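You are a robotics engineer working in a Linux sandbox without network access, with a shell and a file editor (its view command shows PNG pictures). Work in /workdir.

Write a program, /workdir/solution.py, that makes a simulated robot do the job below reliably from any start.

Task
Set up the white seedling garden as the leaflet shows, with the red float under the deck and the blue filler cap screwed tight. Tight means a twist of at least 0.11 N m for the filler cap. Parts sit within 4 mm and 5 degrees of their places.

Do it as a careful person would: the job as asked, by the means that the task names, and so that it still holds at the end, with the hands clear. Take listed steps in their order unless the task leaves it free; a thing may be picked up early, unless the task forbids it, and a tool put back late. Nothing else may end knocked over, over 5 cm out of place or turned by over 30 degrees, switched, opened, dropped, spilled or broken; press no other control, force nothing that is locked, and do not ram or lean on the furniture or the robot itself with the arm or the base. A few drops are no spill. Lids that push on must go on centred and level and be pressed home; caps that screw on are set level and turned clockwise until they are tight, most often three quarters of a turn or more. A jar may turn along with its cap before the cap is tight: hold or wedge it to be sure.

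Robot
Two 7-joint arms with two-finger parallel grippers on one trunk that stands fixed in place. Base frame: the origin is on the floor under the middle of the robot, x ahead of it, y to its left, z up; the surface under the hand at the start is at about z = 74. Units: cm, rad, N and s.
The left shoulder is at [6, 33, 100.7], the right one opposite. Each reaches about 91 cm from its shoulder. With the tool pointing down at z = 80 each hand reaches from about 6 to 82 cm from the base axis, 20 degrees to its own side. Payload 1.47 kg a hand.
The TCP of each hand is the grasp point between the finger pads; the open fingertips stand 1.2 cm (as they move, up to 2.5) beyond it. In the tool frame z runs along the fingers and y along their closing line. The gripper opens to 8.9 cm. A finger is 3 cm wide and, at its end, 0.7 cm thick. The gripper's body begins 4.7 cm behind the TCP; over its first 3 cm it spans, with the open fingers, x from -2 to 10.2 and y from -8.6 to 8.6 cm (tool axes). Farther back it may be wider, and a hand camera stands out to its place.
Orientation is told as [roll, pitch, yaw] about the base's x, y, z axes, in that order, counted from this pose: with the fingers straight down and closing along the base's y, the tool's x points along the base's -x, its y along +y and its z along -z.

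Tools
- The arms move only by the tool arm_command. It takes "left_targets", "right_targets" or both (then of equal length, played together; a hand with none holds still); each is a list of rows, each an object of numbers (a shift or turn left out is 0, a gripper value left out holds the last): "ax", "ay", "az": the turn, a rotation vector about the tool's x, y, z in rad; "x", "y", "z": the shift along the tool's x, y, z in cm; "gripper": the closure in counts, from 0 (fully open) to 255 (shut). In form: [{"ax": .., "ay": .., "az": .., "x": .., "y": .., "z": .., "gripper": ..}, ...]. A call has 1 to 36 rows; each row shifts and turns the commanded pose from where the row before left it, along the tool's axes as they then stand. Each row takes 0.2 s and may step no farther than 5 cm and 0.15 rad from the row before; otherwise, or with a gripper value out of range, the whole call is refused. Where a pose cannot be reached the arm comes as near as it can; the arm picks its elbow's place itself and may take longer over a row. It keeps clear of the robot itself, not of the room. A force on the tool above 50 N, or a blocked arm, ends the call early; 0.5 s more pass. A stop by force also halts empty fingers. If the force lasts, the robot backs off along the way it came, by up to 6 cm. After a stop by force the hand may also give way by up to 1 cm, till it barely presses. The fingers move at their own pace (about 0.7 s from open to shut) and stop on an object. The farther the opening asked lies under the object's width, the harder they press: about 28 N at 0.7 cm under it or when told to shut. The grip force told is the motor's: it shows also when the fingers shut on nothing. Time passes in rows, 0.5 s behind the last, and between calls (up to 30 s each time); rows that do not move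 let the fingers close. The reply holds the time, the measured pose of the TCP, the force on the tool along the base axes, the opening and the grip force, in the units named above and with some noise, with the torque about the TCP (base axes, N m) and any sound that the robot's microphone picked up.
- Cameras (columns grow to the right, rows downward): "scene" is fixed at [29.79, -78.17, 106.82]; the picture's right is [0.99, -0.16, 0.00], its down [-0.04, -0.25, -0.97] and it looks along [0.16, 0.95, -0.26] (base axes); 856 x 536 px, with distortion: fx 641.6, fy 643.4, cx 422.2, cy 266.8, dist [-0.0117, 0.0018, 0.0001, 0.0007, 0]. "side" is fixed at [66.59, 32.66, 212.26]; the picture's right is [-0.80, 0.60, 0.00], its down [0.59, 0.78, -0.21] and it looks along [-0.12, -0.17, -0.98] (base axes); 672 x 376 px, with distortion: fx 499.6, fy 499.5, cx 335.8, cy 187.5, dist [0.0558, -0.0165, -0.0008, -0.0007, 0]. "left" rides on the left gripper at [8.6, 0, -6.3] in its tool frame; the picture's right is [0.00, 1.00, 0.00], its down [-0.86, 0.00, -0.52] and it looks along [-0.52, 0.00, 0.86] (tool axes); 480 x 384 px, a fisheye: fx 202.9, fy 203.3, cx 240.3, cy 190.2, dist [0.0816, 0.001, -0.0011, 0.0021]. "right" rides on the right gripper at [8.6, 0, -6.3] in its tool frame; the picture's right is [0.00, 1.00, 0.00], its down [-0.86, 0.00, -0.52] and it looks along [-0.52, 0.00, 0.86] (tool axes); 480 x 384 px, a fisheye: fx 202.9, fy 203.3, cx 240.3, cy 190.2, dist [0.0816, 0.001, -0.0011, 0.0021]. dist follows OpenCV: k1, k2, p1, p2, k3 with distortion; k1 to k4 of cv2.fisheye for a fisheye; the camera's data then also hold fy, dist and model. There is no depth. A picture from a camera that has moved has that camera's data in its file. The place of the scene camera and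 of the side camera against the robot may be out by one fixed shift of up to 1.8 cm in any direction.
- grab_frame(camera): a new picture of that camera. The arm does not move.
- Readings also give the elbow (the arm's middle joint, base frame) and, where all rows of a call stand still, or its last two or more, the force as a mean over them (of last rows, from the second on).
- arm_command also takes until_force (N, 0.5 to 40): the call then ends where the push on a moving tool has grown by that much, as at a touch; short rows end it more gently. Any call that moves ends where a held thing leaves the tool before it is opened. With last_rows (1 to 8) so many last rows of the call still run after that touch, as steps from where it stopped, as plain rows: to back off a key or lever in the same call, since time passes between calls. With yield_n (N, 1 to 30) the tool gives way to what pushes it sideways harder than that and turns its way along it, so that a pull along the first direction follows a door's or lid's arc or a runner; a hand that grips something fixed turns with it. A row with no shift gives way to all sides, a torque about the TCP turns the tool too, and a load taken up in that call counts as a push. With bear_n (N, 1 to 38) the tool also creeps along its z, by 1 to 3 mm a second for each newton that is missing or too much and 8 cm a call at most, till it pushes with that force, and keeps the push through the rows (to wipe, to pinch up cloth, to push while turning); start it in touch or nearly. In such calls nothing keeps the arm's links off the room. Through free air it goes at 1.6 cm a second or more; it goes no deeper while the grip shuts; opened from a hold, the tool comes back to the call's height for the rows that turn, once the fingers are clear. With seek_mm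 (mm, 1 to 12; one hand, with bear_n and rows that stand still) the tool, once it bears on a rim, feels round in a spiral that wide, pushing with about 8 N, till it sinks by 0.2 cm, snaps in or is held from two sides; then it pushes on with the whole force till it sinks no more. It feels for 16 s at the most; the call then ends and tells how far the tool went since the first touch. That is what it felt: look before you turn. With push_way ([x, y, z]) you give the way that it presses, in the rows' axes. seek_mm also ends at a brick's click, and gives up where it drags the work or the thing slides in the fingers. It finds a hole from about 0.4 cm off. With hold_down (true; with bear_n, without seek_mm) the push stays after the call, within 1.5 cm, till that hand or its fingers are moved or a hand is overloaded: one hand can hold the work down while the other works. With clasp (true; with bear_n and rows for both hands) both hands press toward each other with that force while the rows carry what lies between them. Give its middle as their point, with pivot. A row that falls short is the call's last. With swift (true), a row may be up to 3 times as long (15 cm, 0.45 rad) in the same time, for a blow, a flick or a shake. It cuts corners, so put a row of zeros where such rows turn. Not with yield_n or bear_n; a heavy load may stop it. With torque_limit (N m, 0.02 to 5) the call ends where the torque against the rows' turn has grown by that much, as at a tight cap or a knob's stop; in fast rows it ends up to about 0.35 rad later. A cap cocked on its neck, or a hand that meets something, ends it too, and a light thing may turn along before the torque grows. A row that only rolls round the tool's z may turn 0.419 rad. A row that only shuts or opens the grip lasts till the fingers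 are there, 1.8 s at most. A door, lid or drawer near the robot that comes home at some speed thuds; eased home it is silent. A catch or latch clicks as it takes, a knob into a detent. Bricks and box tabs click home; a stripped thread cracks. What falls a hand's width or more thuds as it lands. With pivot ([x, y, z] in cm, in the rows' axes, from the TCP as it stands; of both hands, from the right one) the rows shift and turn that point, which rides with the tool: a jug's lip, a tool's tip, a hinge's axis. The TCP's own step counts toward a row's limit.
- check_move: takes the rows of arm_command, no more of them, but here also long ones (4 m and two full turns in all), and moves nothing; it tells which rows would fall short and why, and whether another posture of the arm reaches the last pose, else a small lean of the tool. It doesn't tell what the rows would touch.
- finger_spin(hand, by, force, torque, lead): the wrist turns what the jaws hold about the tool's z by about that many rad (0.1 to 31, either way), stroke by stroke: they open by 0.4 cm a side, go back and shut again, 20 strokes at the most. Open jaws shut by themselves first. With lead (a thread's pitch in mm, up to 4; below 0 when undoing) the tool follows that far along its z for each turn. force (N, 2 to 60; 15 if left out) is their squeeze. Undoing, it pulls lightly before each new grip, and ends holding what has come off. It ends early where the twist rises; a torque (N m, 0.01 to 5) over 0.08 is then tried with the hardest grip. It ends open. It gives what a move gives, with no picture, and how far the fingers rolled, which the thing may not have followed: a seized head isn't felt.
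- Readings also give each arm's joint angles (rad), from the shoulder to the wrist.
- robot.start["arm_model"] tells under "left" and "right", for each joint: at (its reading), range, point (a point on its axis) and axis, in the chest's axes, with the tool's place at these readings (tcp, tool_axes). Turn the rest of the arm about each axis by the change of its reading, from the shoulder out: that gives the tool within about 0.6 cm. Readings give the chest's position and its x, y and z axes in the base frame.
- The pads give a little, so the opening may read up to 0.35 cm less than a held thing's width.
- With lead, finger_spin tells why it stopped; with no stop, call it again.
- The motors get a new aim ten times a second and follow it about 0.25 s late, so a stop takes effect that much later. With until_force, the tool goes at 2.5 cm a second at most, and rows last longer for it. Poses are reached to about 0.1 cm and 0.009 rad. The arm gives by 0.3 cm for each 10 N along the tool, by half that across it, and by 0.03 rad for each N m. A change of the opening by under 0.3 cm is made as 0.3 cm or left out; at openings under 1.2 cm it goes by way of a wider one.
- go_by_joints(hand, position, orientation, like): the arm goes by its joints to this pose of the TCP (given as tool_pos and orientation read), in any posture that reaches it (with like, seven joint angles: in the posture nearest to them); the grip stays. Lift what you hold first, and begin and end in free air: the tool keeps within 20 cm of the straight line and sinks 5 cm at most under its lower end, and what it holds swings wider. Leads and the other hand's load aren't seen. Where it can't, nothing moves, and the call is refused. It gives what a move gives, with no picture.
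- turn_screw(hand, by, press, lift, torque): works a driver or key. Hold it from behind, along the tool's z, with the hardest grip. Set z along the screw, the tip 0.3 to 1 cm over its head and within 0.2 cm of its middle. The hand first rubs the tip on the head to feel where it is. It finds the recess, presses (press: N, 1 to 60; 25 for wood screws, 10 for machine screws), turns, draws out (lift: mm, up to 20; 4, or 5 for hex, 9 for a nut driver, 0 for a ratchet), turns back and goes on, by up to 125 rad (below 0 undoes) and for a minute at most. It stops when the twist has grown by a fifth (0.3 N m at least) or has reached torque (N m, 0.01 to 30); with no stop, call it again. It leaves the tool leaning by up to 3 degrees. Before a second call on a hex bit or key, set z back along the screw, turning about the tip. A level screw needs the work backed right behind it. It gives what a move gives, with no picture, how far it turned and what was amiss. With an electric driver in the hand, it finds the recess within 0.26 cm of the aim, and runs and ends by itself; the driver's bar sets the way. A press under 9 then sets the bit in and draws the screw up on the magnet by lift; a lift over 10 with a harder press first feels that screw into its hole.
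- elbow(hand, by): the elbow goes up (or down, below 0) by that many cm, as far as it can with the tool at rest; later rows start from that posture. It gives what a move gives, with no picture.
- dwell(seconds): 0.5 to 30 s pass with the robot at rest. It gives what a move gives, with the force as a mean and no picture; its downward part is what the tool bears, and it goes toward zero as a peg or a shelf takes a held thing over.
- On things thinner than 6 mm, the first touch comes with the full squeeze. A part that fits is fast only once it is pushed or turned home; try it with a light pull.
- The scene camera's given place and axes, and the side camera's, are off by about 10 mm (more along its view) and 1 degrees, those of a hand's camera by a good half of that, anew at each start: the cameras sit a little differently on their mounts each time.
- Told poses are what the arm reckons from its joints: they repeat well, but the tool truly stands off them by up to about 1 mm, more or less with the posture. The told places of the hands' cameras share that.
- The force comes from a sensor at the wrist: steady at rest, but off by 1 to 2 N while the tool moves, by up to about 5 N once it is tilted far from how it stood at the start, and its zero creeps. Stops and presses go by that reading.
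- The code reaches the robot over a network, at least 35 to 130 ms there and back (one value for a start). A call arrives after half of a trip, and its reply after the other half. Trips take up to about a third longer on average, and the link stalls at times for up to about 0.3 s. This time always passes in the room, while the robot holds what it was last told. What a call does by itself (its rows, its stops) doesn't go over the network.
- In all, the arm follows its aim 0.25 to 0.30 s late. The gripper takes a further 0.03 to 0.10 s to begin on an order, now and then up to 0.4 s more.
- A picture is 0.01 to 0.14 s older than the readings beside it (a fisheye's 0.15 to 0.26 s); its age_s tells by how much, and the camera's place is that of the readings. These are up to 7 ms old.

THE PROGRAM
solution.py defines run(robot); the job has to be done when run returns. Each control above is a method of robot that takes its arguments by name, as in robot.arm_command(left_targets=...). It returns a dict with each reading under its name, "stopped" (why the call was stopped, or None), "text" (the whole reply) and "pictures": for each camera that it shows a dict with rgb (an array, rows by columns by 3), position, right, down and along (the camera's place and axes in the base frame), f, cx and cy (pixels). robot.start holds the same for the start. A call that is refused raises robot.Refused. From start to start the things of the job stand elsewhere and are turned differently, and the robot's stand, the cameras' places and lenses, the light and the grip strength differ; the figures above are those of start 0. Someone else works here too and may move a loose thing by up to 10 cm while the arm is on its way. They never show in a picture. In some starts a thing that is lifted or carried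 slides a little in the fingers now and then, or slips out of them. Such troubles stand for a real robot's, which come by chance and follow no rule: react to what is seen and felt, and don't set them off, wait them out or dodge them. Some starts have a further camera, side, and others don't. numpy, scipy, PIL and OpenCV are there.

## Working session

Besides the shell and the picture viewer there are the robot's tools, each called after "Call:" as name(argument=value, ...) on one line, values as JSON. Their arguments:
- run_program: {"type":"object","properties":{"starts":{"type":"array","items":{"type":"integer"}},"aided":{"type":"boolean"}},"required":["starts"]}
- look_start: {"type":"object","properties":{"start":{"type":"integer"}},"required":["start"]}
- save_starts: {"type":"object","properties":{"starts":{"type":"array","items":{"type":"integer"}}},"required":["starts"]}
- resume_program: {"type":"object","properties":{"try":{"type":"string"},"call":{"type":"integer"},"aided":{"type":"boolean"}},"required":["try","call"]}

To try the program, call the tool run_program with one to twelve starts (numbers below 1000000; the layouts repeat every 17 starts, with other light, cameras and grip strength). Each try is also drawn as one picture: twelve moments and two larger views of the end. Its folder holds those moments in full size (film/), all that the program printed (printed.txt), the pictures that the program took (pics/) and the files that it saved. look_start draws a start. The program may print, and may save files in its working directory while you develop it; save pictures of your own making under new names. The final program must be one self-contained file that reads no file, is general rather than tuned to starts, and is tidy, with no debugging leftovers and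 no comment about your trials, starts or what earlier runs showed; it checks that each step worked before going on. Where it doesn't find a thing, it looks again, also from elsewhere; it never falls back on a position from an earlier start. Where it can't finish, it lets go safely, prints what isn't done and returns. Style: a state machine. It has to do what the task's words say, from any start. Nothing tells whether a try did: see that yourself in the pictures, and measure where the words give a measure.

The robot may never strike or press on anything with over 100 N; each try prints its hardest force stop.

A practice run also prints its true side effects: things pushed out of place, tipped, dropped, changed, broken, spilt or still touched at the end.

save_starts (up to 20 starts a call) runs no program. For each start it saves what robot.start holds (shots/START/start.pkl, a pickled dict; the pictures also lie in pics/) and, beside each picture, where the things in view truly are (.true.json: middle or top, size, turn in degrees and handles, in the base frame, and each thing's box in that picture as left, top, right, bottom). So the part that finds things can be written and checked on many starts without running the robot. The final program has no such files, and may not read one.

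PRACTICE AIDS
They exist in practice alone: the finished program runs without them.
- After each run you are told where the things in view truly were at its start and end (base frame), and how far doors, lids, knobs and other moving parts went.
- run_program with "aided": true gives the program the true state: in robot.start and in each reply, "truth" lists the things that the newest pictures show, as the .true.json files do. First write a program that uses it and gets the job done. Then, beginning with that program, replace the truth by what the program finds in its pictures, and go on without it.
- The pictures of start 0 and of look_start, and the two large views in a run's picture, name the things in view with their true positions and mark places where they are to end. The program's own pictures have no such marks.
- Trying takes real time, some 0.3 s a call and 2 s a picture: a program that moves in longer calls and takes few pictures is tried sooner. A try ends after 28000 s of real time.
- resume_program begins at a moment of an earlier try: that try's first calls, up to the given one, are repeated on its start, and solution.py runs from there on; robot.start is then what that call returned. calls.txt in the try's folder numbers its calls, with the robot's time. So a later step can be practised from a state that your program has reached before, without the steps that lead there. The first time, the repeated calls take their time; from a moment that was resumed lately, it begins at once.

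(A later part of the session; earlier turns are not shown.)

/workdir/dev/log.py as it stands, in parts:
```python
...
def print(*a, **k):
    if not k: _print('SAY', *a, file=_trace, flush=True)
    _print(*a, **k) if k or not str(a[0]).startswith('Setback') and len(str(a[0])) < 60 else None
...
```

```bash
cd /workdir && cat src/e_arm.py; cat dev/log.py; cat resume.py; cat build.sh; cat sum.py; cat tr.sh; ls dev
```

```text
# ---------------------------------------------------------------- the arms' geometry

FULL_OPENING = 8.9
ARM_MARGIN, HAND_MARGIN = 1.5, 0.1
ELBOW_OFFSETS = (0.0, -6.0, 6.0, -12.0, 12.0, -19.0, 19.0)


def fingertip(opening):
    """How far the fingertips stand beyond the TCP."""
    return np.sqrt(5.5 ** 2 - (opening / 2 - 0.9) ** 2) - 3.0


def finger_beads(opening):
    """Spheres (x, y, z, radius) for the fingers and their knuckles, in the tool frame."""
    tip, y = fingertip(opening), opening / 2
    rows = [(x, y + 0.35, tip - z, 0.4) for x in (-1.1, -0.4, 0.4, 1.1) for z in (0.35, 1.1)]
    rows += [(x, y + 0.7, tip - z, 0.75) for x in (-0.75, 0.75) for z in (2.2, 3.3, 4.4)]
    rows += [(0, y + 1.7, tip - 5.6, 1.5), (0, 4.0 + 0.72 * y, tip - 7.2, 1.6)]
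    return np.vstack([rows, np.multiply(rows, (1, -1, 1, 1))])


PALM_BEADS = np.array(
    [(0, y, -7.1, 2.7) for y in (-2.9, 0, 2.9)] + [(0, y, -10.8, 3.2) for y in (-2.3, 2.3)]
    + [(0, y, -15, 3.9) for y in (-1.5, 1.5)]
    + [(-3.8, 0, -9.7, 2.7), (9.3, 0, -8.1, 2.4), (6.8, 0, -10, 1.1), (4.8, 0, -11.3, 1.1)])


class Arm:
    """The kinematics and bulk of one arm, for many postures at once."""

    def __init__(self, start, side):
        model = start["arm_model"][side]
        chest = pose(start["chest position"], np.transpose(start["chest axes"]))
        self.sign = 1 if side == "left" else -1
        self.zero, self.limits = np.array(model["at"]), np.array(model["range"])
        self.points = carry(chest, model["point"])
        self.axes = unit(np.array(model["axis"]) @ chest[:3, :3].T)
        self.tip = chest @ pose(model["tcp"], turn(turn_of(np.transpose(model["tool_axes"]))))
        self.twists = np.zeros((7, 4, 4))
        self.twists[:, :3, :3] = np.cross(np.eye(3), self.axes[:, None])
        self.twists[:, :3, 3] = np.cross(self.points, self.axes)
        self.shoulder = shoulder = self.points[0]
        elbow, wrist = self.points[3], self.points[4]
        _, back, down, out, rear, across, _ = self.axes * self.sign
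        self.bulk = [
            (0, shoulder - 6.5 * back, 5.5), (1, shoulder - 10 * down - 6.5 * back, 5.5),
            (1, shoulder - 19 * down, 5.0), (2, elbow - 3 * out, 5.0),
            (2, elbow - 3 * out + 7 * down, 5.0), (3, elbow + 7.5 * out, 5.0),
            (3, wrist + 27 * rear + 7.5 * out, 4.5), (3, wrist + 27 * rear, 4.5),
            (3, wrist + 17 * rear, 4.3), (4, wrist + 7 * rear + 6 * across, 4.0),
            (4, wrist + 5.5 * across, 4.5), (4, wrist - 1.5 * across, 4.5),
            (6, carry(self.tip, (0, 0, -26)), 4.3), (6, carry(self.tip, (0, 0, -19)), 4.3)]

    def links(self, joints):
        """How each link has moved from the model's posture."""
        angles = (joints - self.zero)[..., None, None]
        links = np.eye(4) + np.sin(angles) * self.twists
        links += (1 - np.cos(angles)) * (self.twists @ self.twists)
        for k in range(1, 7):
            links[:, k] = links[:, k - 1] @ links[:, k]
        return links

    def tools(self, joints):
        return self.links(joints)[:, 6] @ self.tip

    def spheres(self, joints, hand):
        """The centres and radii of the arm's spheres, followed by those of the hand."""
        links = self.links(joints)
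        centres = [links[:, k, :3, :3] @ centre + links[:, k, :3, 3] for k, centre, _ in self.bulk]
        tools = links[:, 6] @ self.tip
        held = hand[:, :3] @ tools[:, :3, :3].swapaxes(1, 2) + tools[:, None, :3, 3]
        radii = np.r_[[radius + ARM_MARGIN for _, _, radius in self.bulk], hand[:, 3] + HAND_MARGIN]
        return np.concatenate([np.stack(centres, axis=1), held], axis=1), radii

    def seeds(self, goals):
        """Elbow-up postures that point toward the goals."""
        away = goals[:, :3, 3] - 24.7 * goals[:, :3, 2] - self.shoulder
        bearing = np.arctan2(away[:, 1], away[:, 0])
        reach = np.clip((norm(away) - 35) / 35, 0, 1)
        joints = np.tile([0.0, -0.4, 0.0, 2.2, 0.0, 1.3, 0.1], (len(goals), 1))
        joints[:, 0] = -self.sign * bearing
        return joints + reach[:, None] * np.array([0, 1.4, 0, -1.5, 0, -0.2, 0])

    def solve(self, goals, joints, offsets=None):
        """Postures that reach the goals from the given ones, and which of them do.

        With offsets, the elbow is drawn that far sideways out of the arm's upright plane.
        """
        joints = np.array(joints, float)
        sideways = unit(np.cross(UP, goals[:, :3, 3] - 24.7 * goals[:, :3, 2] - self.shoulder))
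        for count in range(10 if offsets is None else 22):
            links = self.links(joints)
            tools = links[:, 6] @ self.tip
            axes = np.einsum("nkij,kj->nki", links[..., :3, :3], self.axes)
            points = np.einsum("nkij,kj->nki", links[..., :3, :3], self.points) + links[..., :3, 3]
            sine = np.cross(tools[:, :3, :3], goals[:, :3, :3], axis=1).sum(axis=2) / 2
            cosine = (np.sum(tools[:, :3, :3] * goals[:, :3, :3], axis=(1, 2)) - 1) / 2
            error = np.zeros((len(goals), 7))
            slope = np.zeros((len(goals), 7, 7))
            error[:, :3] = (goals - tools)[:, :3, 3] / 30
            error[:, 3:6] = unit(sine) * np.arctan2(norm(sine), cosine)[:, None]
            slope[..., :3] = np.cross(axes, tools[:, None, :3, 3] - points) / 30
            slope[..., 3:6] = axes
            if offsets is not None and count < 15:
                swing = np.cross(axes[:, :3], points[:, 3:4] - points[:, :3])
                slope[:, :3, 6] = np.einsum("nki,ni->nk", swing, sideways) / 120
                error[:, 6] = (offsets - np.sum((points[:, 3] - self.shoulder) * sideways, 1)) / 120
            damping = (2e-4 + 0.03 * norm(error[:, :6]))[:, None, None] * np.eye(7)
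            step = np.linalg.solve(slope @ slope.swapaxes(1, 2) + damping, slope @ error[..., None])
            joints += step[..., 0] / np.maximum(1, np.abs(step[:, :6]).max(axis=1) / 0.5)
        if offsets is not None:
            joints[:, 6] = wrap(joints[:, 6])
        return joints, (norm(error[:, :6]) < 2e-3) & (self.slack(joints) > 0.12)

    def slack(self, joints):
        """How far the postures are from a joint's limit or from a straight elbow."""
        room = np.minimum(joints - self.limits[:, 0], self.limits[:, 1] - joints)
        return np.minimum(room.min(axis=1), joints[:, 3] - 0.58)

import pickle, os, traceback, time, io, base64, zlib
np.set_printoptions(precision=2, suppress=True, linewidth=200)
LOG, SNAPS, DEV = [], {}, {'job': None, 'stop': None}
_trace = open('trace.txt', 'w')
def note(*a): print(*a, file=_trace, flush=True)
def six(f): return np.r_[f[:3, 3], np.degrees(turn_of(f))]
KINDS = {k.name: k for k in [TANK, DECK, FLOAT, CAP, CUP, PLUG, DOME, POST, BAR, RACK, STAND, SHEET] + MARKERS}
def room_state(room):
    ix = lambda b: None if b is None else b.side if isinstance(b, Hand) else room.things.index(b) if b in room.things else None
    return dict(things=[(t.name, ix(t.base), t.local if ix(t.base) is not None else t.frame) for t in room.things], top=room.top,
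                hands=[(h.correction, h.doubt, h.wood, h.home) for h in room.hands])
def set_room(room, s):
    room.things = [Thing(KINDS[n]) for n, _, _ in s['things']]; room.top = s['top']; room.unknown = []; room.missing = {}; room.tank = next((t for t in room.things if t.kind is TANK), None)
    for h, (h.correction, h.doubt, h.wood, h.home) in zip(room.hands, s['hands']): h.riders = []
    for t, (_, b, local) in zip(room.things, s['things']):
        t.mount(None if b is None else getattr(room, b) if isinstance(b, str) else room.things[b], local)
def plain(r): return {k: v for k, v in r.items() if k not in ('pictures', 'text')}
class _P(pickle.Pickler):
    def persistent_id(s, o):
        if isinstance(o, type) and globals().get(o.__name__) is o: return 'class ' + o.__name__
        if isinstance(o, Kind): return 'kind ' + o.name
        if isinstance(o, Hand): return 'hand ' + o.side
        if isinstance(o, View): return 'none -'
def snapshot(job):
    room = job.room; f = io.BytesIO()
    _P(f).dump(({k: v for k, v in vars(job).items() if k not in ('room', 'views')}, {k: v for k, v in vars(room).items() if k not in ('robot', 'readings', 'left', 'right', 'hands')},
                [{k: v for k, v in vars(h).items() if k not in ('room', 'arm')} for h in room.hands]))
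    return dict(blob=f.getvalue(), start=DEV['start'], readings=plain(room.readings))
def restore(robot, s):
    DEV['start'] = s['start']
    room = Room.__new__(Room); room.robot, room.readings = robot, s['start']
    room.left, room.right = room.hands = [Hand(room, side) for side in HANDS]
    room.readings = {**s['readings'], 'stopped': None}
    class U(pickle.Unpickler):
        def persistent_load(s, i):
            a, b = i.split(' ', 1)
            return globals()[b] if a == 'class' else KINDS[b] if a == 'kind' else getattr(room, b) if a == 'hand' else None
    j, r, hs = U(io.BytesIO(s['blob'])).load()
    job = Job.__new__(Job); job.room, job.views = room, []; vars(job).update(j); vars(room).update(r)
    for h, d in zip(room.hands, hs): vars(h).update(d)
    return job
class Counted:
    def __init__(s, robot): s.r, s.n, s.start, s.Refused = robot, 0, robot.start, robot.Refused
    def __getattr__(s, name):
        def f(**a):
            s.n += 1
            r = getattr(s.r, name)(**a)
            if name == 'grab_frame': DEV['truth'] = r.get('truth')
            return r
        return f
_view_init = View.__init__
def _logged(self, hand, picture):
    _view_init(self, hand, picture)
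    self.number = len(LOG)
    LOG.append((hand.side, plain(hand.room.readings), dict(picture, truth=DEV.get('truth')), room_state(hand.room)))
    note(f'  pic {self.number}')
View.__init__ = _logged
_call = Room.call
def _told(self, control, **a):
    t = self.readings['time_s']; s = _call(self, control, **a); r = self.readings
    side = a.get('hand') or ('left' if 'left_targets' in a else 'right')
    if control == 'go_by_joints':
        note(f"  go {side} {np.array(a['position'])} q {np.array(r[side+'_joint angles'])} dq {np.abs(np.array(r[side+'_joint angles'])-a['like']).max():.2f} dp {norm(np.array(r[side+'_tool_pos'])-a['position']):.2f} w {r[side+'_gripper_width']} {r['time_s']-t:.1f}s {s or ''}")
    elif control == 'dwell' and DEV.get('state') == 'tighten' and r[DEV['job'].hand.side + '_torque'][2] > 0.05:
        note('  dwell', r[DEV['job'].hand.side + '_wrist_force'], r[DEV['job'].hand.side + '_torque'])
    elif control != 'dwell':
        o = {k: v for k, v in a.items() if not k.endswith('targets') and k not in ('push_way', 'pivot')}
        note(f"  {control[:3]} {o or ''} {r[side+'_tool_pos']} m{(getattr(self, side).frame - getattr(self, side).aim)[:3, 3]} F {r[side+'_wrist_force']} T {r[side+'_torque']} w {r[side+'_gripper_width']} g {r[side+'_grip_force']} el {np.array(r[side+'_elbow'])[1]} {r['time_s']-t:.1f}s {(s or '')[:17] + (s or '')[28:90]}".replace(', ', ','))
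    extra = [(k, v) for k, v in r.items() if k not in ('pictures', 'text', 'stopped', 'time_s', 'truth') and not k.startswith(('left', 'right', 'chest', 'stopped'))]
    if extra: note('     !', extra)
    if DEV.get('text'): note(r['text'])
    return s
Room.call = _told
TRUE = {'tank': ('tank', 3.5), 'deck': ('deck', 1.1), 'float': ('float', 4.1), 'net cup': ('cup', 2.5), 'plug': ('plug', 2.6), 'dome': ('dome', 2.3), 'post': ('post', 8.5), 'marker': ('marker', 2.3)}
def error(thing, frame):
    k = TRUE.get(thing.name if 'marker' not in thing.name else 'marker'); T = DEV.get('truth')
    if not k or not T: return ''
    T = T['things'] if isinstance(T, dict) else T
    e = [carry(frame, (0, 0, k[1])) - t['centre'] for t in T if k[0] in t['name']]
    return f' e {min(e, key=norm).round(1)}' if e and min(map(norm, e)) < 4 else ''
_fit = fit
def fit(thing, views, others, spread, pivot=None, alone=False):
    m = _fit(thing, views, others, spread, pivot, alone)
    if DEV['job'] and DEV.get('state') not in ('survey', 'search') and not DEV.get('quiet') and not (np.ndim(spread) == 1 and spread[0] == 0.05):
        p = thing.frame if pivot is None else pivot
        d = inverse(p) @ m.frame @ inverse(thing.frame) @ p
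        note(f"    fit {thing.name} {m.share:.2f} {m.hits:.0f} d {six(d)}{error(thing, m.frame)}")
    return m
_fit_from = fit_from
def fit_from(frames, thing, views, others, spread, pivot=None):
    DEV['quiet'] = True; m = _fit_from(frames, thing, views, others, spread, pivot); DEV['quiet'] = False
    p = thing.frame if pivot is None else pivot
    note(f"    best {thing.name} {m.share:.2f} {m.hits:.0f} d {six(inverse(p) @ m.frame @ inverse(thing.frame) @ p)} lean {lean_of(m.frame):.2f}{error(thing, m.frame)}")
    return m
_find = Room.find
def find(self, thing, views, area, rest=STANDING, **o):
    r = _find(self, thing, views, area, rest, **o)
    if r: note(f"    find {thing.name} lean {lean_of(rest):.1f} z {rest[2, 3]:.0f}", *[f"{s:.2f}{f[:2, 3].round(1)}" for s, f in r[:4]])
    return r
Room.find = find
_seated = Room.is_seated
def is_seated(self, part, views):
    r = _seated(self, part, views)
    if not r: note('    DOUBT', part.name, len(views))
    return r
Room.is_seated = is_seated
_pin = Room.pin_down
def pin_down(self, thing, views):
    r = _pin(self, thing, views); note('    PIN', thing.name, r, thing.middle, f'lean {lean_of(thing.frame):.2f}', error(thing, thing.frame)); return r
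Room.pin_down = pin_down
_print = print
def print(*a, **k):
    if not k: _print('SAY', *a, file=_trace, flush=True)
    _print(*a, **k) if k or not str(a[0]).startswith('Setback') and len(str(a[0])) < 60 else None
def dump():
    pickle.dump(LOG, open('log.pkl', 'wb')); pickle.dump(SNAPS, open('snaps.pkl', 'wb'))
def traced(name):
    inner = getattr(Job, name)
    def state(job):
        n = job.room.robot.n + DEV.get('offset', 0); DEV['state'] = name
        SNAPS[n, name] = snapshot(job)
        if DEV['stop'] and DEV['stop'](job, name): return None
        o = f"[{n}] {name.upper()} t={job.room.readings['time_s']:.0f}"
        if name == 'approach': o += f" {job.step.name} {job.part.frame[:2,3]} {job.hand.side} cost {job.plan.cost:.1f} tilt {lean_of(job.plan.hold @ pose(rotation=TOOL_DOWN)):.2f}{'' if job.step.base else ' ASIDE'}{'' if job.plan.slide is None else ' DRAW'}"
        if name in ('release', 'tighten'): o += f" off {six(inverse(job.seat_of(job.step)) @ job.part.frame)}"
        note(o)
        return inner(job)
    state.__name__ = name
    setattr(Job, name, state)
for _n in 'survey choose approach grasp carry aim seat tighten release check search recover examine put_down draw finish'.split():
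    if hasattr(Job, _n): traced(_n)
RESUME = None
def run(robot):
    robot = Counted(robot); t0 = time.process_time()
    try:
        if RESUME:
            (DEV['offset'], name), s = pickle.loads(zlib.decompress(base64.b64decode(RESUME))); job = restore(robot, s)
        else:
            DEV['start'] = plain(robot.start); job = Job(robot); name = 'survey'
        DEV['job'] = job
        job.run(getattr(job, name))
    except Exception:
        traceback.print_exc()
    note('cpu', time.process_time() - t0)
    dump()
"""resume.py RUN CALL [STATE] -> dev/resume.py holding that snapshot"""
import sys,pickle,zlib,base64,glob
S=pickle.load(open(glob.glob(f'runs/{sys.argv[1]}*')[0]+'/snaps.pkl','rb'))
k=[k for k in S if k[0]==int(sys.argv[2]) and (len(sys.argv)<4 or k[1]==sys.argv[3])][0]
open('dev/resume.py','w').write(f"RESUME = {base64.b64encode(zlib.compress(pickle.dumps((k,S[k]))))!r}\n"); print(k)
#!/bin/bash
# build.sh [dev files...] : concatenates src/*.py (+ dev files) into solution.py
cd /workdir; cat src/*.py "$@" | cat -s > /tmp/s.py
python3 - <<'P'
import re
s=open('/tmp/s.py').read()
s=re.sub(r'\n+(?=(def |class |# -----))',lambda m:'\n\n\n',s)
s=re.sub(r'(# -----[^\n]*)\n+(?=def |class )',r'\1\n\n',s)
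s=re.sub(r'(\n    [^\n]*\n)\n(?=[A-Z#])',r'\1\n\n',s)
open('/workdir/solution.py','w').write(s.rstrip()+'\n')
P
python3 -m py_compile solution.py && wc -l solution.py
#!/usr/bin/env python3
"""sum.py RUN [start..] : events per start"""
import sys,glob,re
for d in sorted(glob.glob(f'/workdir/runs/{sys.argv[1]}_*'),key=lambda d:int(d.split('start')[1])):
    if sys.argv[2:] and d.split('start')[1] not in sys.argv[2:]: continue
    print('==',d.split('/')[-1]); step=''; state=''; pic=''; seats=0; call=''
    for l in open(d+'/trace.txt'):
        l=re.sub(r' +',' ',l.strip()).replace('[ ','[').replace(' ]',']')
        m=re.match(r'\[(\d+)\] (\w+) t=\d+ ?(.*)',l)
        if m:
            call,state=m[1],m[2]
            if state=='APPROACH':
                if seats>1: print(f'  {step}: {seats} tries')
                step=re.sub(r" at the| in the|'s end| cost \S+|\[.*\] ",'',m[3]); seats=0
            seats+=state=='SEAT'
            if state in ('EXAMINE','PUT_DOWN','DRAW'): print(f'  {call} {state} {step}')
        elif l.startswith('pic'): pic=l[4:]
        elif l.startswith(('SAY','!','DOUBT','PIN','HOOK')) and 'first touch' not in l: print(f'  {call} {state[:4]} p{pic} {step}: {l[:110]}')
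        elif l.startswith('fit') and ' e [' in l and state!='CHECK':
            e=[float(x) for x in l.split(' e [')[1][:-1].split()]; sh=float(re.search(r' (\d\.\d\d) \d+ d',l)[1])
            if max(map(abs,e))>0.35 and seats==0: print(f'  {call} {state[:4]} p{pic} {step}: {l[:110]}')
    if seats>1: print(f'  {step}: {seats} tries')
#!/bin/bash
# tr.sh RUN [from-pattern] : compact trace
f=$(ls -d /workdir/runs/$1* | head -1)/trace.txt
sed -n "/${2:-.}/,\$p" $f | grep -v "^  go.*s $" | grep -v "^  arm  .*s $" | sed 's/  */ /g; s/\[ /[/g; s/ \]/]/g' | awk '/^ pic/{printf "%s", $0; next} {print}' | cut -c1-${W:-190}
log.py
resume.py
skip.py
survey.py
x.py
y.py
```

```bash
cd /workdir && cat show.py t9.py; tail -30 runs/026_start76/trace.txt | cut -c1-170; tail -30 runs/026_start74/trace.txt | cut -c1-170
```

```text
"""show.py RUN pic:thing[:half] ... -> v/a.png; thing index/name in the room state of the NEXT picture (after the fits)"""
from off import *
_o=open; exec(open('dev/log.py').read().split("_view_init =")[0].replace("open('trace.txt', 'w')","sys.stdout"))
def load(run):
    L=pickle.load(open(glob.glob(f'runs/{run}*')[0]+'/log.pkl','rb')); S=pickle.load(open(glob.glob(f'runs/{run}*')[0]+'/snaps.pkl','rb'))
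    s=list(S.values())[-1]; room=Room.__new__(Room); room.readings=s['start']; room.left,room.right=room.hands=[Hand(room,x) for x in HANDS]
    return L,S,room
def at(L,room,i):
    side,rd,p,st=L[i]; set_room(room,st); room.readings=rd; v=View(getattr(room,side),p); v.pic=p; return v
def whole(v,room,dots=True,gain=1.3,scale=1.5):
    im=cv2.resize((255*np.clip(v.pic['rgb']*gain/255,0,1)**.8).astype(np.uint8),None,fx=scale,fy=scale,interpolation=cv2.INTER_CUBIC); B=opaque(room.scenery())
    for t in room.things if dots else []:
        if t.kind.edges:
            for u in (v.project(visible_edges(t,v,B,True)[0])+.5)*scale-.5: cv2.circle(im,(int(u[0]*16),int(u[1]*16)),10,(255,0,255),-1,cv2.LINE_AA,4)
    return im
if __name__=='__main__':
    L,S,room=load(sys.argv[1]); ims=[]
    for a in sys.argv[2:]:
        i=int(a.strip('n')); ims.append(whole(at(L,room,i),room,'n' not in a))
    lib.grid(ims,2 if len(ims)<5 else 3,'v/a.png',sys.argv[2:])
"""t9.py half run_start:pic:name[:n] ... zoomed overlays from several runs (name '-' = whole picture; half may be given per item as :hN)"""
from show import *
ims=[]; C={}; labels=[]
for a in sys.argv[2:]:
    run,i,name,*o=a.split(':'); run=run.replace('_','_start'); half=next((float(x[1:]) for x in o if x[0]=='h'),float(sys.argv[1]))
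    if run not in C: C[run]=load(run)
    L,S,room=C[run]; v=at(L,room,int(i)); labels.append(a[4:])
    if name=='-': ims.append(cv2.resize(whole(v,room,'n' not in o)[:,72:648],(400,400),interpolation=cv2.INTER_AREA)); continue
    t=min([t for t in room.things if t.name.startswith(name)],key=lambda t:norm(t.frame[:3,3]-v.hand.frame[:3,3])); P=carry(t.frame,np.vstack([e.points for e in t.kind.edges]).mean(0))
    ims.append(overlay(v,[t],P,half,400,room.scenery(t.group()),1.2,'n' not in o))
lib.grid(ims,min(4,len(ims)),'v/a.png',labels)
    best lamp bar 0.85 561 d [-0.08 -0.08 -0.02 -2.51 -0.08 -0.03] lean 0.04
  go left [54.85 -2.25 88.6 ] q [ 0.73  0.59 -0.04  1.45 -0.22  1.2   2.01] dq 0.02 dp 0.03 w 8.01 6.1s 
  pic 198
  go left [53.27  0.33 88.29] q [ 1.09  0.49 -0.58  1.72  0.31  1.02  2.62] dq 0.02 dp 0.04 w 8.01 1.6s 
  pic 199
  go left [52.79 -3.68 88.29] q [ 0.66  0.5   0.01  1.62 -0.01  1.03 -1.78] dq 0.01 dp 0.07 w 8.01 5.9s 
  pic 200
    best lamp bar 0.86 1053 d [-0.   -0.    0.02  0.03 -2.51 -0.04] lean 0.00
    best lamp bar 0.88 1091 d [-0.02 -0.   -0.05 -0.18  0.01 -0.04] lean 0.05
    PIN lamp bar True [54.97 -1.91 75.8 ] lean 0.00 
[927] CHOOSE t=1397
[927] APPROACH t=1397 lamp bar [54.97 -1.91] left cost 0.0 tilt 0.00 DRAW
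  go left [ 63.53  -3.09 102.54] q [ 0.51  0.65 -0.    1.01  0.15  1.34  2.35] dq 0.01 dp 0.07 w 8.01 12.7s 
  pic 201
  go left [ 64.36  -5.89 103.2 ] q [ 0.53  0.75  0.01  0.84  0.17  1.38 -0.77] dq 0.01 dp 0.08 w 8.01 4.3s 
  pic 202
    fit tank 0.69 731 d [-0.   -0.02  0.    0.    0.   -0.01] e [0.  0.1 0. ]
  arm  [64.37,-5.86,103.16] m[ 0.01  0.03 -0.04] F [-0.3,0.6,-0.6] T [-0.08,-0.08,-0.01] w 0.0 g 21.9 el 20.99 1.7s 
  go left [54.97 -1.91 89.03] q [ 0.62  0.51 -0.01  1.57  0.    1.06 -2.54] dq 0.01 dp 0.06 w 0.0 2.8s 
  pic 203
    fit lamp bar 0.92 204 d [0.03 0.03 0.   0.   0.   0.09]
[937] DRAW t=1422
  arm {'until_force': 4.0} [54.98,-1.88,82.01] m[-0.03 -0.   -0.02] F [-0.1,0.8,-0.5] T [-0.11,-0.04,-0.03] w 0.0 g 21.8 el 20.9 3.5s 
  arm {'until_force': 4.0} [55.03,-1.84,79.34] m[0.02 0.04 0.01] F [-0.2,0.6,-0.5] T [-0.07,-0.06,-0.02] w 0.0 g 21.7 el 20.19 3.3s 
SAY Setback: the fingers didn't come down on the lamp bar
[939] FINISH t=1428
  go left [54.18 -1.22 87.35] q [ 0.65  0.49 -0.04  1.65  0.02  0.99 -2.55] dq 0.02 dp 0.05 w 0.0 1.1s 
  go left [ 30.  32. 114.] q [ 0.03 -0.76  0.01  2.17  0.01  1.72 -2.11] dq 0.01 dp 0.04 w 0.0 2.2s 
SAY Not done: lamp bar
cpu 140.020542967
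  pic 220
  go left [60.5  10.74 88.27] q [ 0.87  0.55 -0.59  1.65  0.34  1.04  2.62] dq 0.01 dp 0.05 w 7.99 1.7s 
  pic 221
  go left [60.9   6.73 88.27] q [ 0.45  0.54  0.01  1.54 -0.01  1.05 -1.78] dq 0.01 dp 0.05 w 7.99 6.0s 
  pic 222
    best lamp bar 0.89 1085 d [-0.01 -0.02  0.04 -0.01 -1.21 -0.01] lean 0.00
    best lamp bar 0.91 1102 d [-0.02  0.01 -0.04  0.36 -0.1   0.02] lean 0.03
    PIN lamp bar True [62.64  8.91 75.8 ] lean 0.00 
[1025] CHOOSE t=1668
[1025] APPROACH t=1668 lamp bar [62.64  8.91] left cost 0.0 tilt 0.00 DRAW
  go left [ 69.28  11.93 106.93] q [ 0.27  0.64 -0.01  0.9   0.15  1.47  2.31] dq 0.01 dp 0.09 w 7.99 14.2s 
  pic 223
  go left [ 66.8    9.96 106.93] q [ 0.82  0.59 -0.78  1.14  0.52  1.39  2.56] dq 0.02 dp 0.06 w 7.99 1.9s 
  pic 224
  go left [ 65.29   2.47 106.93] q [ 0.5   0.64  0.05  0.9  -0.19  1.47 -2.29] dq 0.06 dp 0.07 w 7.99 6.4s 
  pic 225
    fit tank 0.70 1151 d [0.01 0.02 0.   0.   0.   0.02] e [-0.1  0.1  0. ]
  arm  [65.31,2.46,106.9] m[ 0.02 -0.01 -0.03] F [1.8,0.9,0.2] T [-0.14,0.25,-0.02] w 0.0 g 22.5 el 22.3 1.8s 
  go left [62.64  8.91 89.03] q [ 0.4   0.56  0.    1.5  -0.    1.08 -1.19] dq 0.01 dp 0.03 w 0.0 2.3s 
  pic 226
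    fit lamp bar 0.95 111 d [ 0.02 -0.    0.    0.    0.   -0.13]
[1038] DRAW t=1699
  arm {'until_force': 4.0} [62.68,8.93,81.97] m[ 0.02  0.02 -0.06] F [1.8,1.0,0.1] T [-0.16,0.25,-0.01] w 0.0 g 23.1 el 24.5 3.6s 
  arm {'until_force': 4.0} [62.7,8.9,79.33] m[ 0.04 -0.01  0.  ] F [2.0,0.8,0.6] T [-0.16,0.24,-0.01] w 0.0 g 23.1 el 24.3 3.5s 
SAY Setback: the fingers didn't come down on the lamp bar
[1040] FINISH t=1706
  go left [61.48  9.42 87.36] q [ 0.39  0.53  0.02  1.59 -0.02  1.02 -1.19] dq 0.01 dp 0.05 w 0.0 1.1s 
  go left [ 30.  32. 114.] q [ 0.06 -0.75 -0.01  2.17 -0.01  1.73 -1.09] dq 0.02 dp 0.03 w 0.0 2.3s 
SAY Not done: lamp bar
cpu 166.92624012000002
```

```bash
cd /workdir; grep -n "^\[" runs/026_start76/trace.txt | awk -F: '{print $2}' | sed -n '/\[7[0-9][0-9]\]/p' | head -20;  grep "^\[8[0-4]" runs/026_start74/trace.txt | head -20
```

```text
[707] CARRY t=948
[708] AIM t=953
[714] SEAT t=959
[717] RELEASE t=966 off [  0.01   0.14   0.11   0.12   0.08 -74.78]
[719] CHECK t=969
[728] CHOOSE t=980
[728] APPROACH t=980 lamp bar [54.18 -2.03] right cost 0.1 tilt 0.00 DRAW
[738] DRAW t=1001
[740] RECOVER t=1008
[742] CHOOSE t=1013
[742] SEARCH t=1013
[761] CHOOSE t=1048
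[761] APPROACH t=1048 lamp bar [54.17 -1.99] right cost 0.0 tilt 0.00 DRAW
[771] DRAW t=1071
[773] RECOVER t=1078
[775] CHOOSE t=1082
[775] SEARCH t=1082
[794] CHOOSE t=1117
[794] APPROACH t=1117 lamp bar [54.48 -1.98] right cost 0.0 tilt 0.00 DRAW
[84] CHOOSE t=138
[84] APPROACH t=138 deck [50.68  5.22] left cost 1.3 tilt 0.00
[808] CHOOSE t=1204
[808] APPROACH t=1204 lamp bar [61.92  9.02] left cost 0.1 tilt 0.00 DRAW
[822] DRAW t=1235
[824] RECOVER t=1242
[826] CHOOSE t=1247
[826] SEARCH t=1247
[845] CHOOSE t=1281
[845] APPROACH t=1281 lamp bar [61.78  8.98] left cost 0.0 tilt 0.00 DRAW
```

```bash
cd /workdir && python3 resume.py 026_start76 728 choose && ./build.sh dev/log.py dev/resume.py
```

```text
(728, 'choose')
2090 solution.py
```

Call:
resume_program(try="026_start76", call=728, aided=true)

```text
start 76: the program ran to its end; ended at 1077 s after 64 calls; force stops 0; side effects: none; picture: runs/027_start76/film.png
truly, at the start (base frame, cm): garden tank middle [64.6, -6.9, 77.5], turned -91.0 degrees; level float middle [46.4, -31.0, 78.1], turned 65.0 degrees; garden deck middle [42.3, -5.5, 75.1], turned -90.0 degrees; net cup middle [46.4, 18.4, 76.5], turned 6.0 degrees; seedling plug middle [45.0, 25.2, 76.6], turned 8.0 degrees; clear dome middle [42.7, 36.8, 76.3], turned -149.0 degrees; kale marker middle [57.0, -34.5, 77.5], turned -89.0 degrees; net cup middle [62.3, 21.5, 76.5], turned -140.0 degrees; seedling plug middle [39.1, 26.4, 76.6], turned -36.0 degrees; clear dome middle [78.3, 28.5, 76.3], turned 18.0 degrees; basil marker middle [62.0, -34.4, 77.5], turned -89.0 degrees; net cup middle [51.5, 42.6, 76.5], turned -88.0 degrees; seedling plug middle [58.0, 34.1, 76.6], turned 71.0 degrees; clear dome middle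 [84.3, 37.8, 76.3], turned -96.0 degrees; chard marker middle [52.0, -34.5, 77.5], turned -89.0 degrees; lamp post middle [68.5, -31.5, 83.5], turned -89.0 degrees
truly, at the end (base frame, cm): garden tank middle [64.6, -6.9, 77.5], turned -90.0 degrees; level float middle [65.8, 5.3, 78.7], turned 49.0 degrees; garden deck middle [64.7, -6.8, 81.1], turned -90.0 degrees; net cup middle [65.9, -6.9, 79.2], turned 8.0 degrees; seedling plug middle [65.9, -0.1, 79.7], turned -5.0 degrees; clear dome middle [65.8, -13.7, 83.1], turned -120.0 degrees; kale marker middle [61.0, -0.1, 83.0], turned 89.0 degrees; net cup middle [66.0, -0.1, 79.2], turned -153.0 degrees; seedling plug middle [65.9, -6.9, 79.7], turned 27.0 degrees; clear dome middle [66.0, -0.1, 83.1], turned -6.0 degrees; basil marker middle [60.9, -6.8, 83.0], turned -90.0 degrees; net cup middle [65.8, -13.6, 79.2], turned 120.0 degrees; seedling plug middle [65.9, -13.7, 79.7], turned 150.0 degrees; clear dome middle [65.9, -6.9, 83.1], turned -142.0 degrees; chard marker middle [60.9, -13.7, 83.0], turned -90.0 degrees; lamp post middle [64.5, -23.1, 85.5], turned -75.0 degrees
The garden is set up.
```

```bash
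cd /workdir && W=170 ./tr.sh 027_start76
```

```text
[728] CHOOSE t=980
[728] APPROACH t=980 lamp bar [54.18 -2.03] right cost 0.1 tilt 0.00 DRAW
 pic 0 pic 1 fit tank 0.68 721 d [-0.04 -0.09 0. 0. 0. 0.01] e [0.1 0. 0.]
 pic 2 fit lamp bar 0.94 108 d [-0.02 0. 0. 0. 0. -0.08]
[738] DRAW t=1002
 arm {'until_force': 4.0} [54.18,-2.02,81.14] m[0.02 0.01 -0.04] F [0.4,0.0,0.2] T [-0.01,0.04,0.0] w 0.0 g 20.2 el -22.61 3.4s 
 arm {'until_force': 4.0} [54.23,-1.97,79.3] m[0.07 0.06 0.82] F [0.8,0.1,0.7] T [-0.02,0.1,0.0] w 0.0 g 20.5 el -22.1 3.1s stopped in row 13d): the force on the tool cha
 arm {'bear_n': 8} [49.47,-1.96,79.31] m[0.24 0.01 0.01] F [0.8,0.3,7.8] T [-0.11,0.09,-0.01] w 0.0 g 21.5 el -22.9 3.2s 
 pic 3 fit lamp bar 0.95 105 d [0.07 -0. 0. 0. 0. 0.1]
[744] CHOOSE t=1014
[744] APPROACH t=1014 lamp bar [49.48 -2.02] right cost 0.1 tilt 0.00
 pic 4 pic 5 fit tank 0.67 708 d [-0.01 0.02 0. 0. 0. -0.05] e [0.1 0. 0.]
 pic 6 fit lamp bar 0.96 169 d [0. 0.03 0. 0. 0. -0.01]
[755] GRASP t=1031
 arm {'until_force': 4.0} [49.46,-2.02,81.32] m[-0.02 -0.02 -0.05] F [0.5,0.0,0.4] T [-0.01,0.08,0.0] w 5.28 g 0.1 el -23.4 2.2s 
 pic 7 fit lamp bar 0.95 324 d [-0.01 0.01 0. 0. 0. 0.02]
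 arm {'until_force': 4.0} [49.47,-1.98,77.83] m[-0. 0. -0.04] F [0.7,0.0,0.4] T [-0.02,0.09,0.0] w 5.28 g 0.1 el -22.4 2.2s 
 pic 8 fit lamp bar 0.93 418 d [-0. 0. 0. 0. 0. 0.]
[765] CARRY t=1042
[769] AIM t=1046
 pic 9 fit lamp bar 0.67 62 d [0. -0.07 0.13 0.47 0. 0.01]
 best lamp bar 0.68 63 d [0. -0.07 0.14 0.47 0.03 0.02] lean 0.01
 arm {'until_force': 4.0} [64.61,-6.92,98.68] m[-0.02 -0.04 -0.01] F [0.7,0.1,-1.3] T [-0.03,0.08,0.0] w 4.2 g 26.7 el -23.81 1.7s 
 pic 10 fit lamp bar 0.76 137 d [0. -0. 0.02 0. 0.04 0.03]
 arm {'until_force': 4.0} [64.62,-6.91,98.72] m[-0.01 -0.03 0.01] F [0.7,0.0,-1.4] T [-0.02,0.09,0.0] w 4.2 g 27.0 el -23.81 0.9s 
[775] SEAT t=1051
 arm {'until_force': 4.0} [64.71,-6.83,96.28] m[0.08 0.05 0.37] F [0.7,-0.1,0.7] T [0.03,0.07,0.0] w 4.2 g 27.0 el -24.1 3.8s stopped in row 15d): the force on the tool c
 arm {'bear_n': 8} [64.7,-6.77,96.26] m[-0.01 0.06 -0.02] F [0.7,0.1,6.2] T [-0.13,0.12,0.01] w 4.2 g 26.8 el -24.1 1.4s 
[778] RELEASE t=1057 off [-0.06 -0.03 -0.05 0.15 -0.16 -179.78]
[780] CHECK t=1059
 pic 11 fit tank 0.82 290 d [0.04 0.04 0. 0. 0. -0.24] e [0.1 0.1 0.]
 pic 12 pic 13 fit tank 0.54 863 d [0.02 0.03 0. 0. 0. 0.04] e [0.2 0.1 0.]
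 fit dome 0.67 110 d [0.02 0.02 0.04 0.12 0. -0.] e [0.1 0.1 0.]
 fit dome 0.68 122 d [-0.01 -0.06 0.27 -2.95 4.03 -0.] e [-0. 0.1 0.2]
 fit dome 0.69 117 d [-0.03 0.02 0.02 0. 0.16 0.] e [0.1 0.1 0.]
 fit dome 0.74 90 d [0.14 -0.05 -0.62 -9.5 1.27 -0.] e [0. -0.1 -0.7]
 fit dome 0.63 102 d [-0.04 -0.02 -0.01 0.08 0.16 -0.] e [0. 0.1 -0.]
 fit dome 0.62 82 d [0.05 -0.24 -0.52 -5.52 -5.52 0.] e [-0.2 0. -0.5]
 fit green marker 0.66 93 d [0.02 -0.07 0.01 0.05 0.13 0.31] e [0.1 0.1 0.]
 fit green marker 0.67 95 d [0.03 -0.09 0.04 0.4 -0.28 3.64] e [0.1 0.1 0.]
 fit purple marker 0.68 94 d [0.06 -0.06 0.01 0.39 0.15 0.04] e [0.1 -0. 0.]
 fit purple marker 0.69 94 d [0.07 -0.09 0.02 1.75 -0.3 1.85] e [0.1 -0. 0.]
 fit yellow marker 0.82 113 d [0.07 -0.06 0.04 0.13 0.44 0.16] e [0. 0.1 0.]
 fit yellow marker 0.82 113 d [0.08 -0.07 0.03 0.31 0.94 0.82] e [0. 0.1 0.]
 fit post 0.75 76 d [-0.1 0.01 -0. -0.01 -0.14 -0.]
 fit post 0.78 79 d [-0.07 -0. -0. -1.71 -1.94 -0.]
 fit post 0.82 55 d [0. 0. 0. -0. -0.07 -0.] e [0. -0. 0.]
 fit post 0.83 56 d [-0. -0.02 -0. 0.99 -0.74 0.] e [0. -0. -0.]
 fit lamp bar 0.47 237 d [0.01 -0.03 0.07 0.02 -0.07 -0.07]
 fit lamp bar 0.48 241 d [0.01 -0.02 0.1 0.93 -0.11 -0.08]
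[790] CHOOSE t=1072
[790] FINISH t=1072
SAY The garden is set up.
cpu 10.597255775999999
```

View /workdir/runs/027_start76/film.png

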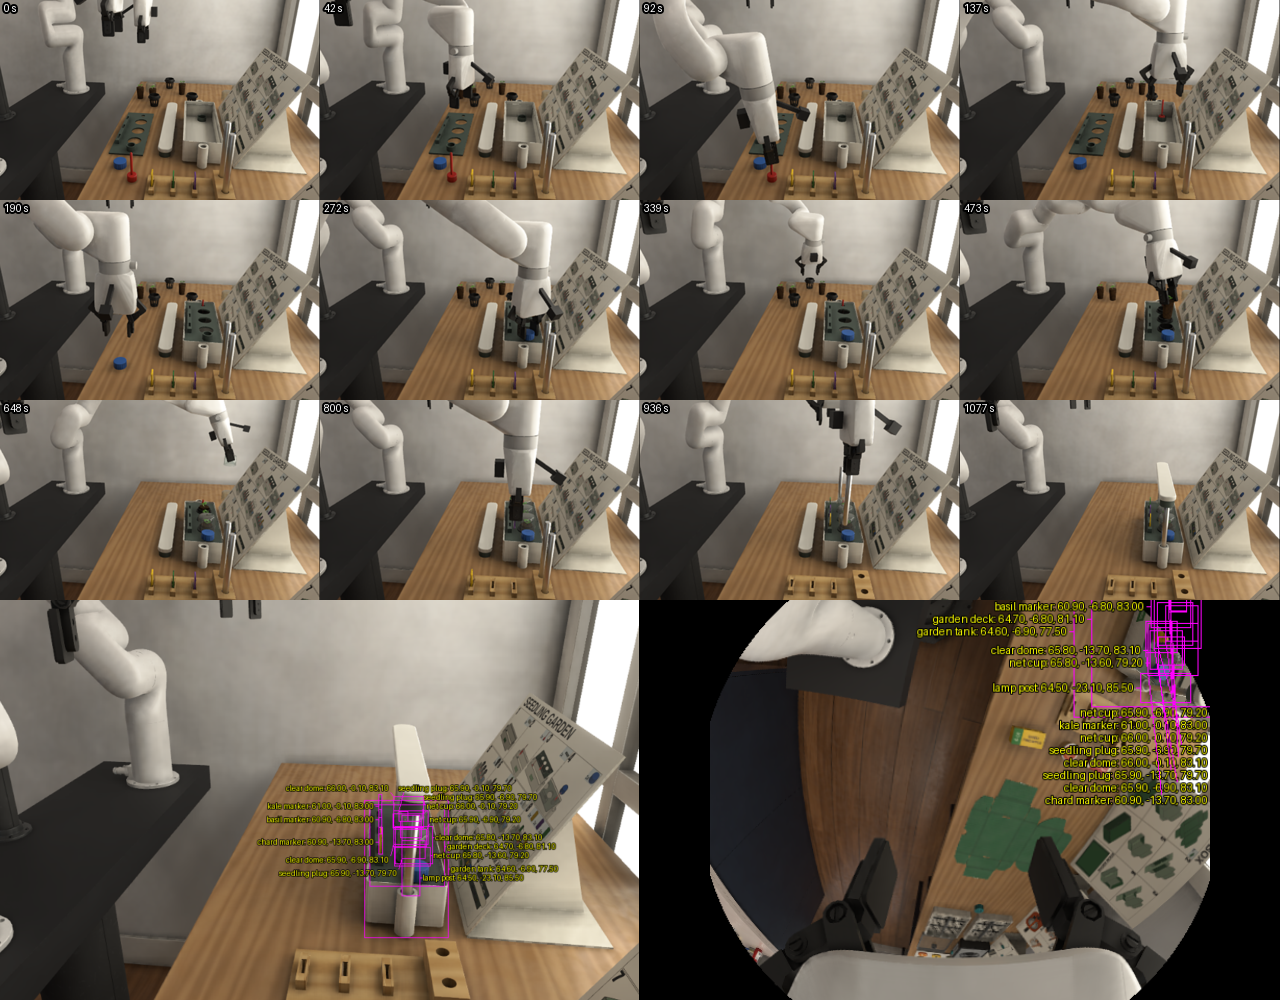

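```bash
cd /workdir && cat shapefit.py; cat off.py | head -60; grep -h "fit tank" runs/026_*/trace.txt | sed 's/.* e \[//; s/\]//' | python3 -c "
import sys,numpy as np
a=np.array([[float(x) for x in l.split()] for l in sys.stdin if len(l.split())==3]);print(len(a),a.mean(0),a.std(0),np.abs(a).max(0),(np.abs(a)>.25).sum(0))"
```

```text
"""optimise a kind's profile on logged views"""
from show import *
from scipy.optimize import minimize
def score(kind,cases,detail=False):
    tot=[]
    for v,frame,others in cases:
        t=Thing(kind,frame); p,*r=visible_edges(t,v,opaque(others+t.solids()),True)
        if len(p)<5: continue
        n,pl,su=v.edge_profiles(p,*r,4); tot.append((su*np.exp(-.5*(pl/.8)**2)).max(1).mean())
    return np.round(tot,2) if detail else np.mean(tot)
class Frozen(View):
    camera=None
def freeze(v):
    c=v.camera; v.__class__=Frozen; v.camera=c; return v
def optimise(mk,x0,cases,groups,step=.1):
    """groups: index of the free xy offset for each case"""
    x0=np.array(x0,float); n=len(x0); G=max(groups)+1
    def f(x,detail=False):
        return -score(mk(x[:n]),[(v,pose((*x[n+2*g:n+2*g+2],0))@fr,o) for (v,fr,o),g in zip(cases,groups)],detail)+(0 if detail else .15*np.sum((x[:n]-x0)**2)+.2*np.sum(x[n:]**2))
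    x=np.r_[x0,np.zeros(2*G)]; print('before',-f(x,True)); best=f(x)
    for s in (step,step,step/2,step/2,step/4):
        for k in list(range(n,len(x)))+list(range(n)):
            for d in (s,-s):
                while True:
                    y=x.copy(); y[k]+=d; e=f(y)
                    if e<best: x,best=y,e
                    else: break
    print('after',-f(x,True),x[:n],x[n:]); return x
def near(room,v,name):
    return min((t for t in room.things if t.name.startswith(name)),key=lambda t:norm(t.frame[:3,3]-v.hand.frame[:3,3]))
import glob,pickle,json,sys,time
for f in sorted(glob.glob('/workdir/src/*.py')): exec(compile(open(f).read(),f,'exec'))
import lib
np.set_printoptions(precision=2,suppress=True,linewidth=170)
def truth(n):
    n%=17; T={}
    for k in (n,n+17,n+34):
        for f in glob.glob(f'/workdir/shots/{k}/pics/*.true.json'):
            for t in json.load(open(f))['things']: T[(t['name'],tuple(np.round(t['centre'])))]=t
    return list(T.values())
class Stub:
    class Refused(Exception): pass
def replay(folder):
    L=pickle.load(open(folder+'/log.pkl','rb')); r=Stub(); r.start={**L[0][1],'pictures':{L[0][0]:L[0][2],L[1][0]:L[1][2]}}
    room=Room(r); V=[]
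    for e in L:
        side,rd,p=e[:3]
        room.readings=rd; h=room.left if side=='left' else room.right
        v=View(h,p); v.pic=p; v.rd=rd; v.extra=e[3:] ; V.append(v)
    return room,V
def libcam(v):
    c=v.camera; return lib.Cam({**v.pic,'position':c[:3,3],'right':c[:3,0],'down':c[:3,1],'along':c[:3,2]})
def overlay(v,things,P,half,size=450,others=(),gain=1.4,dots=True):
    im,vc=lib.zoom(libcam(v),P,half,size,gain); im=im.copy()
    for t in things:
        p=visible_edges(t,v,opaque(list(others)+t.solids()),False)[0]
        for u in vc.proj(p):
            if np.all(abs(u)<5000) and dots: cv2.circle(im,(int(round(u[0]*16)),int(round(u[1]*16))),12,(255,0,255),-1,cv2.LINE_AA,4)
    return im
def xyy(f): return np.r_[f[:2,3],np.degrees(yaw_of(f))]
391 [0.01202046 0.02506394 0.        ] [0.09288642 0.08082651 0.        ] [0.3 0.2 0. ] [9 0 0]
```

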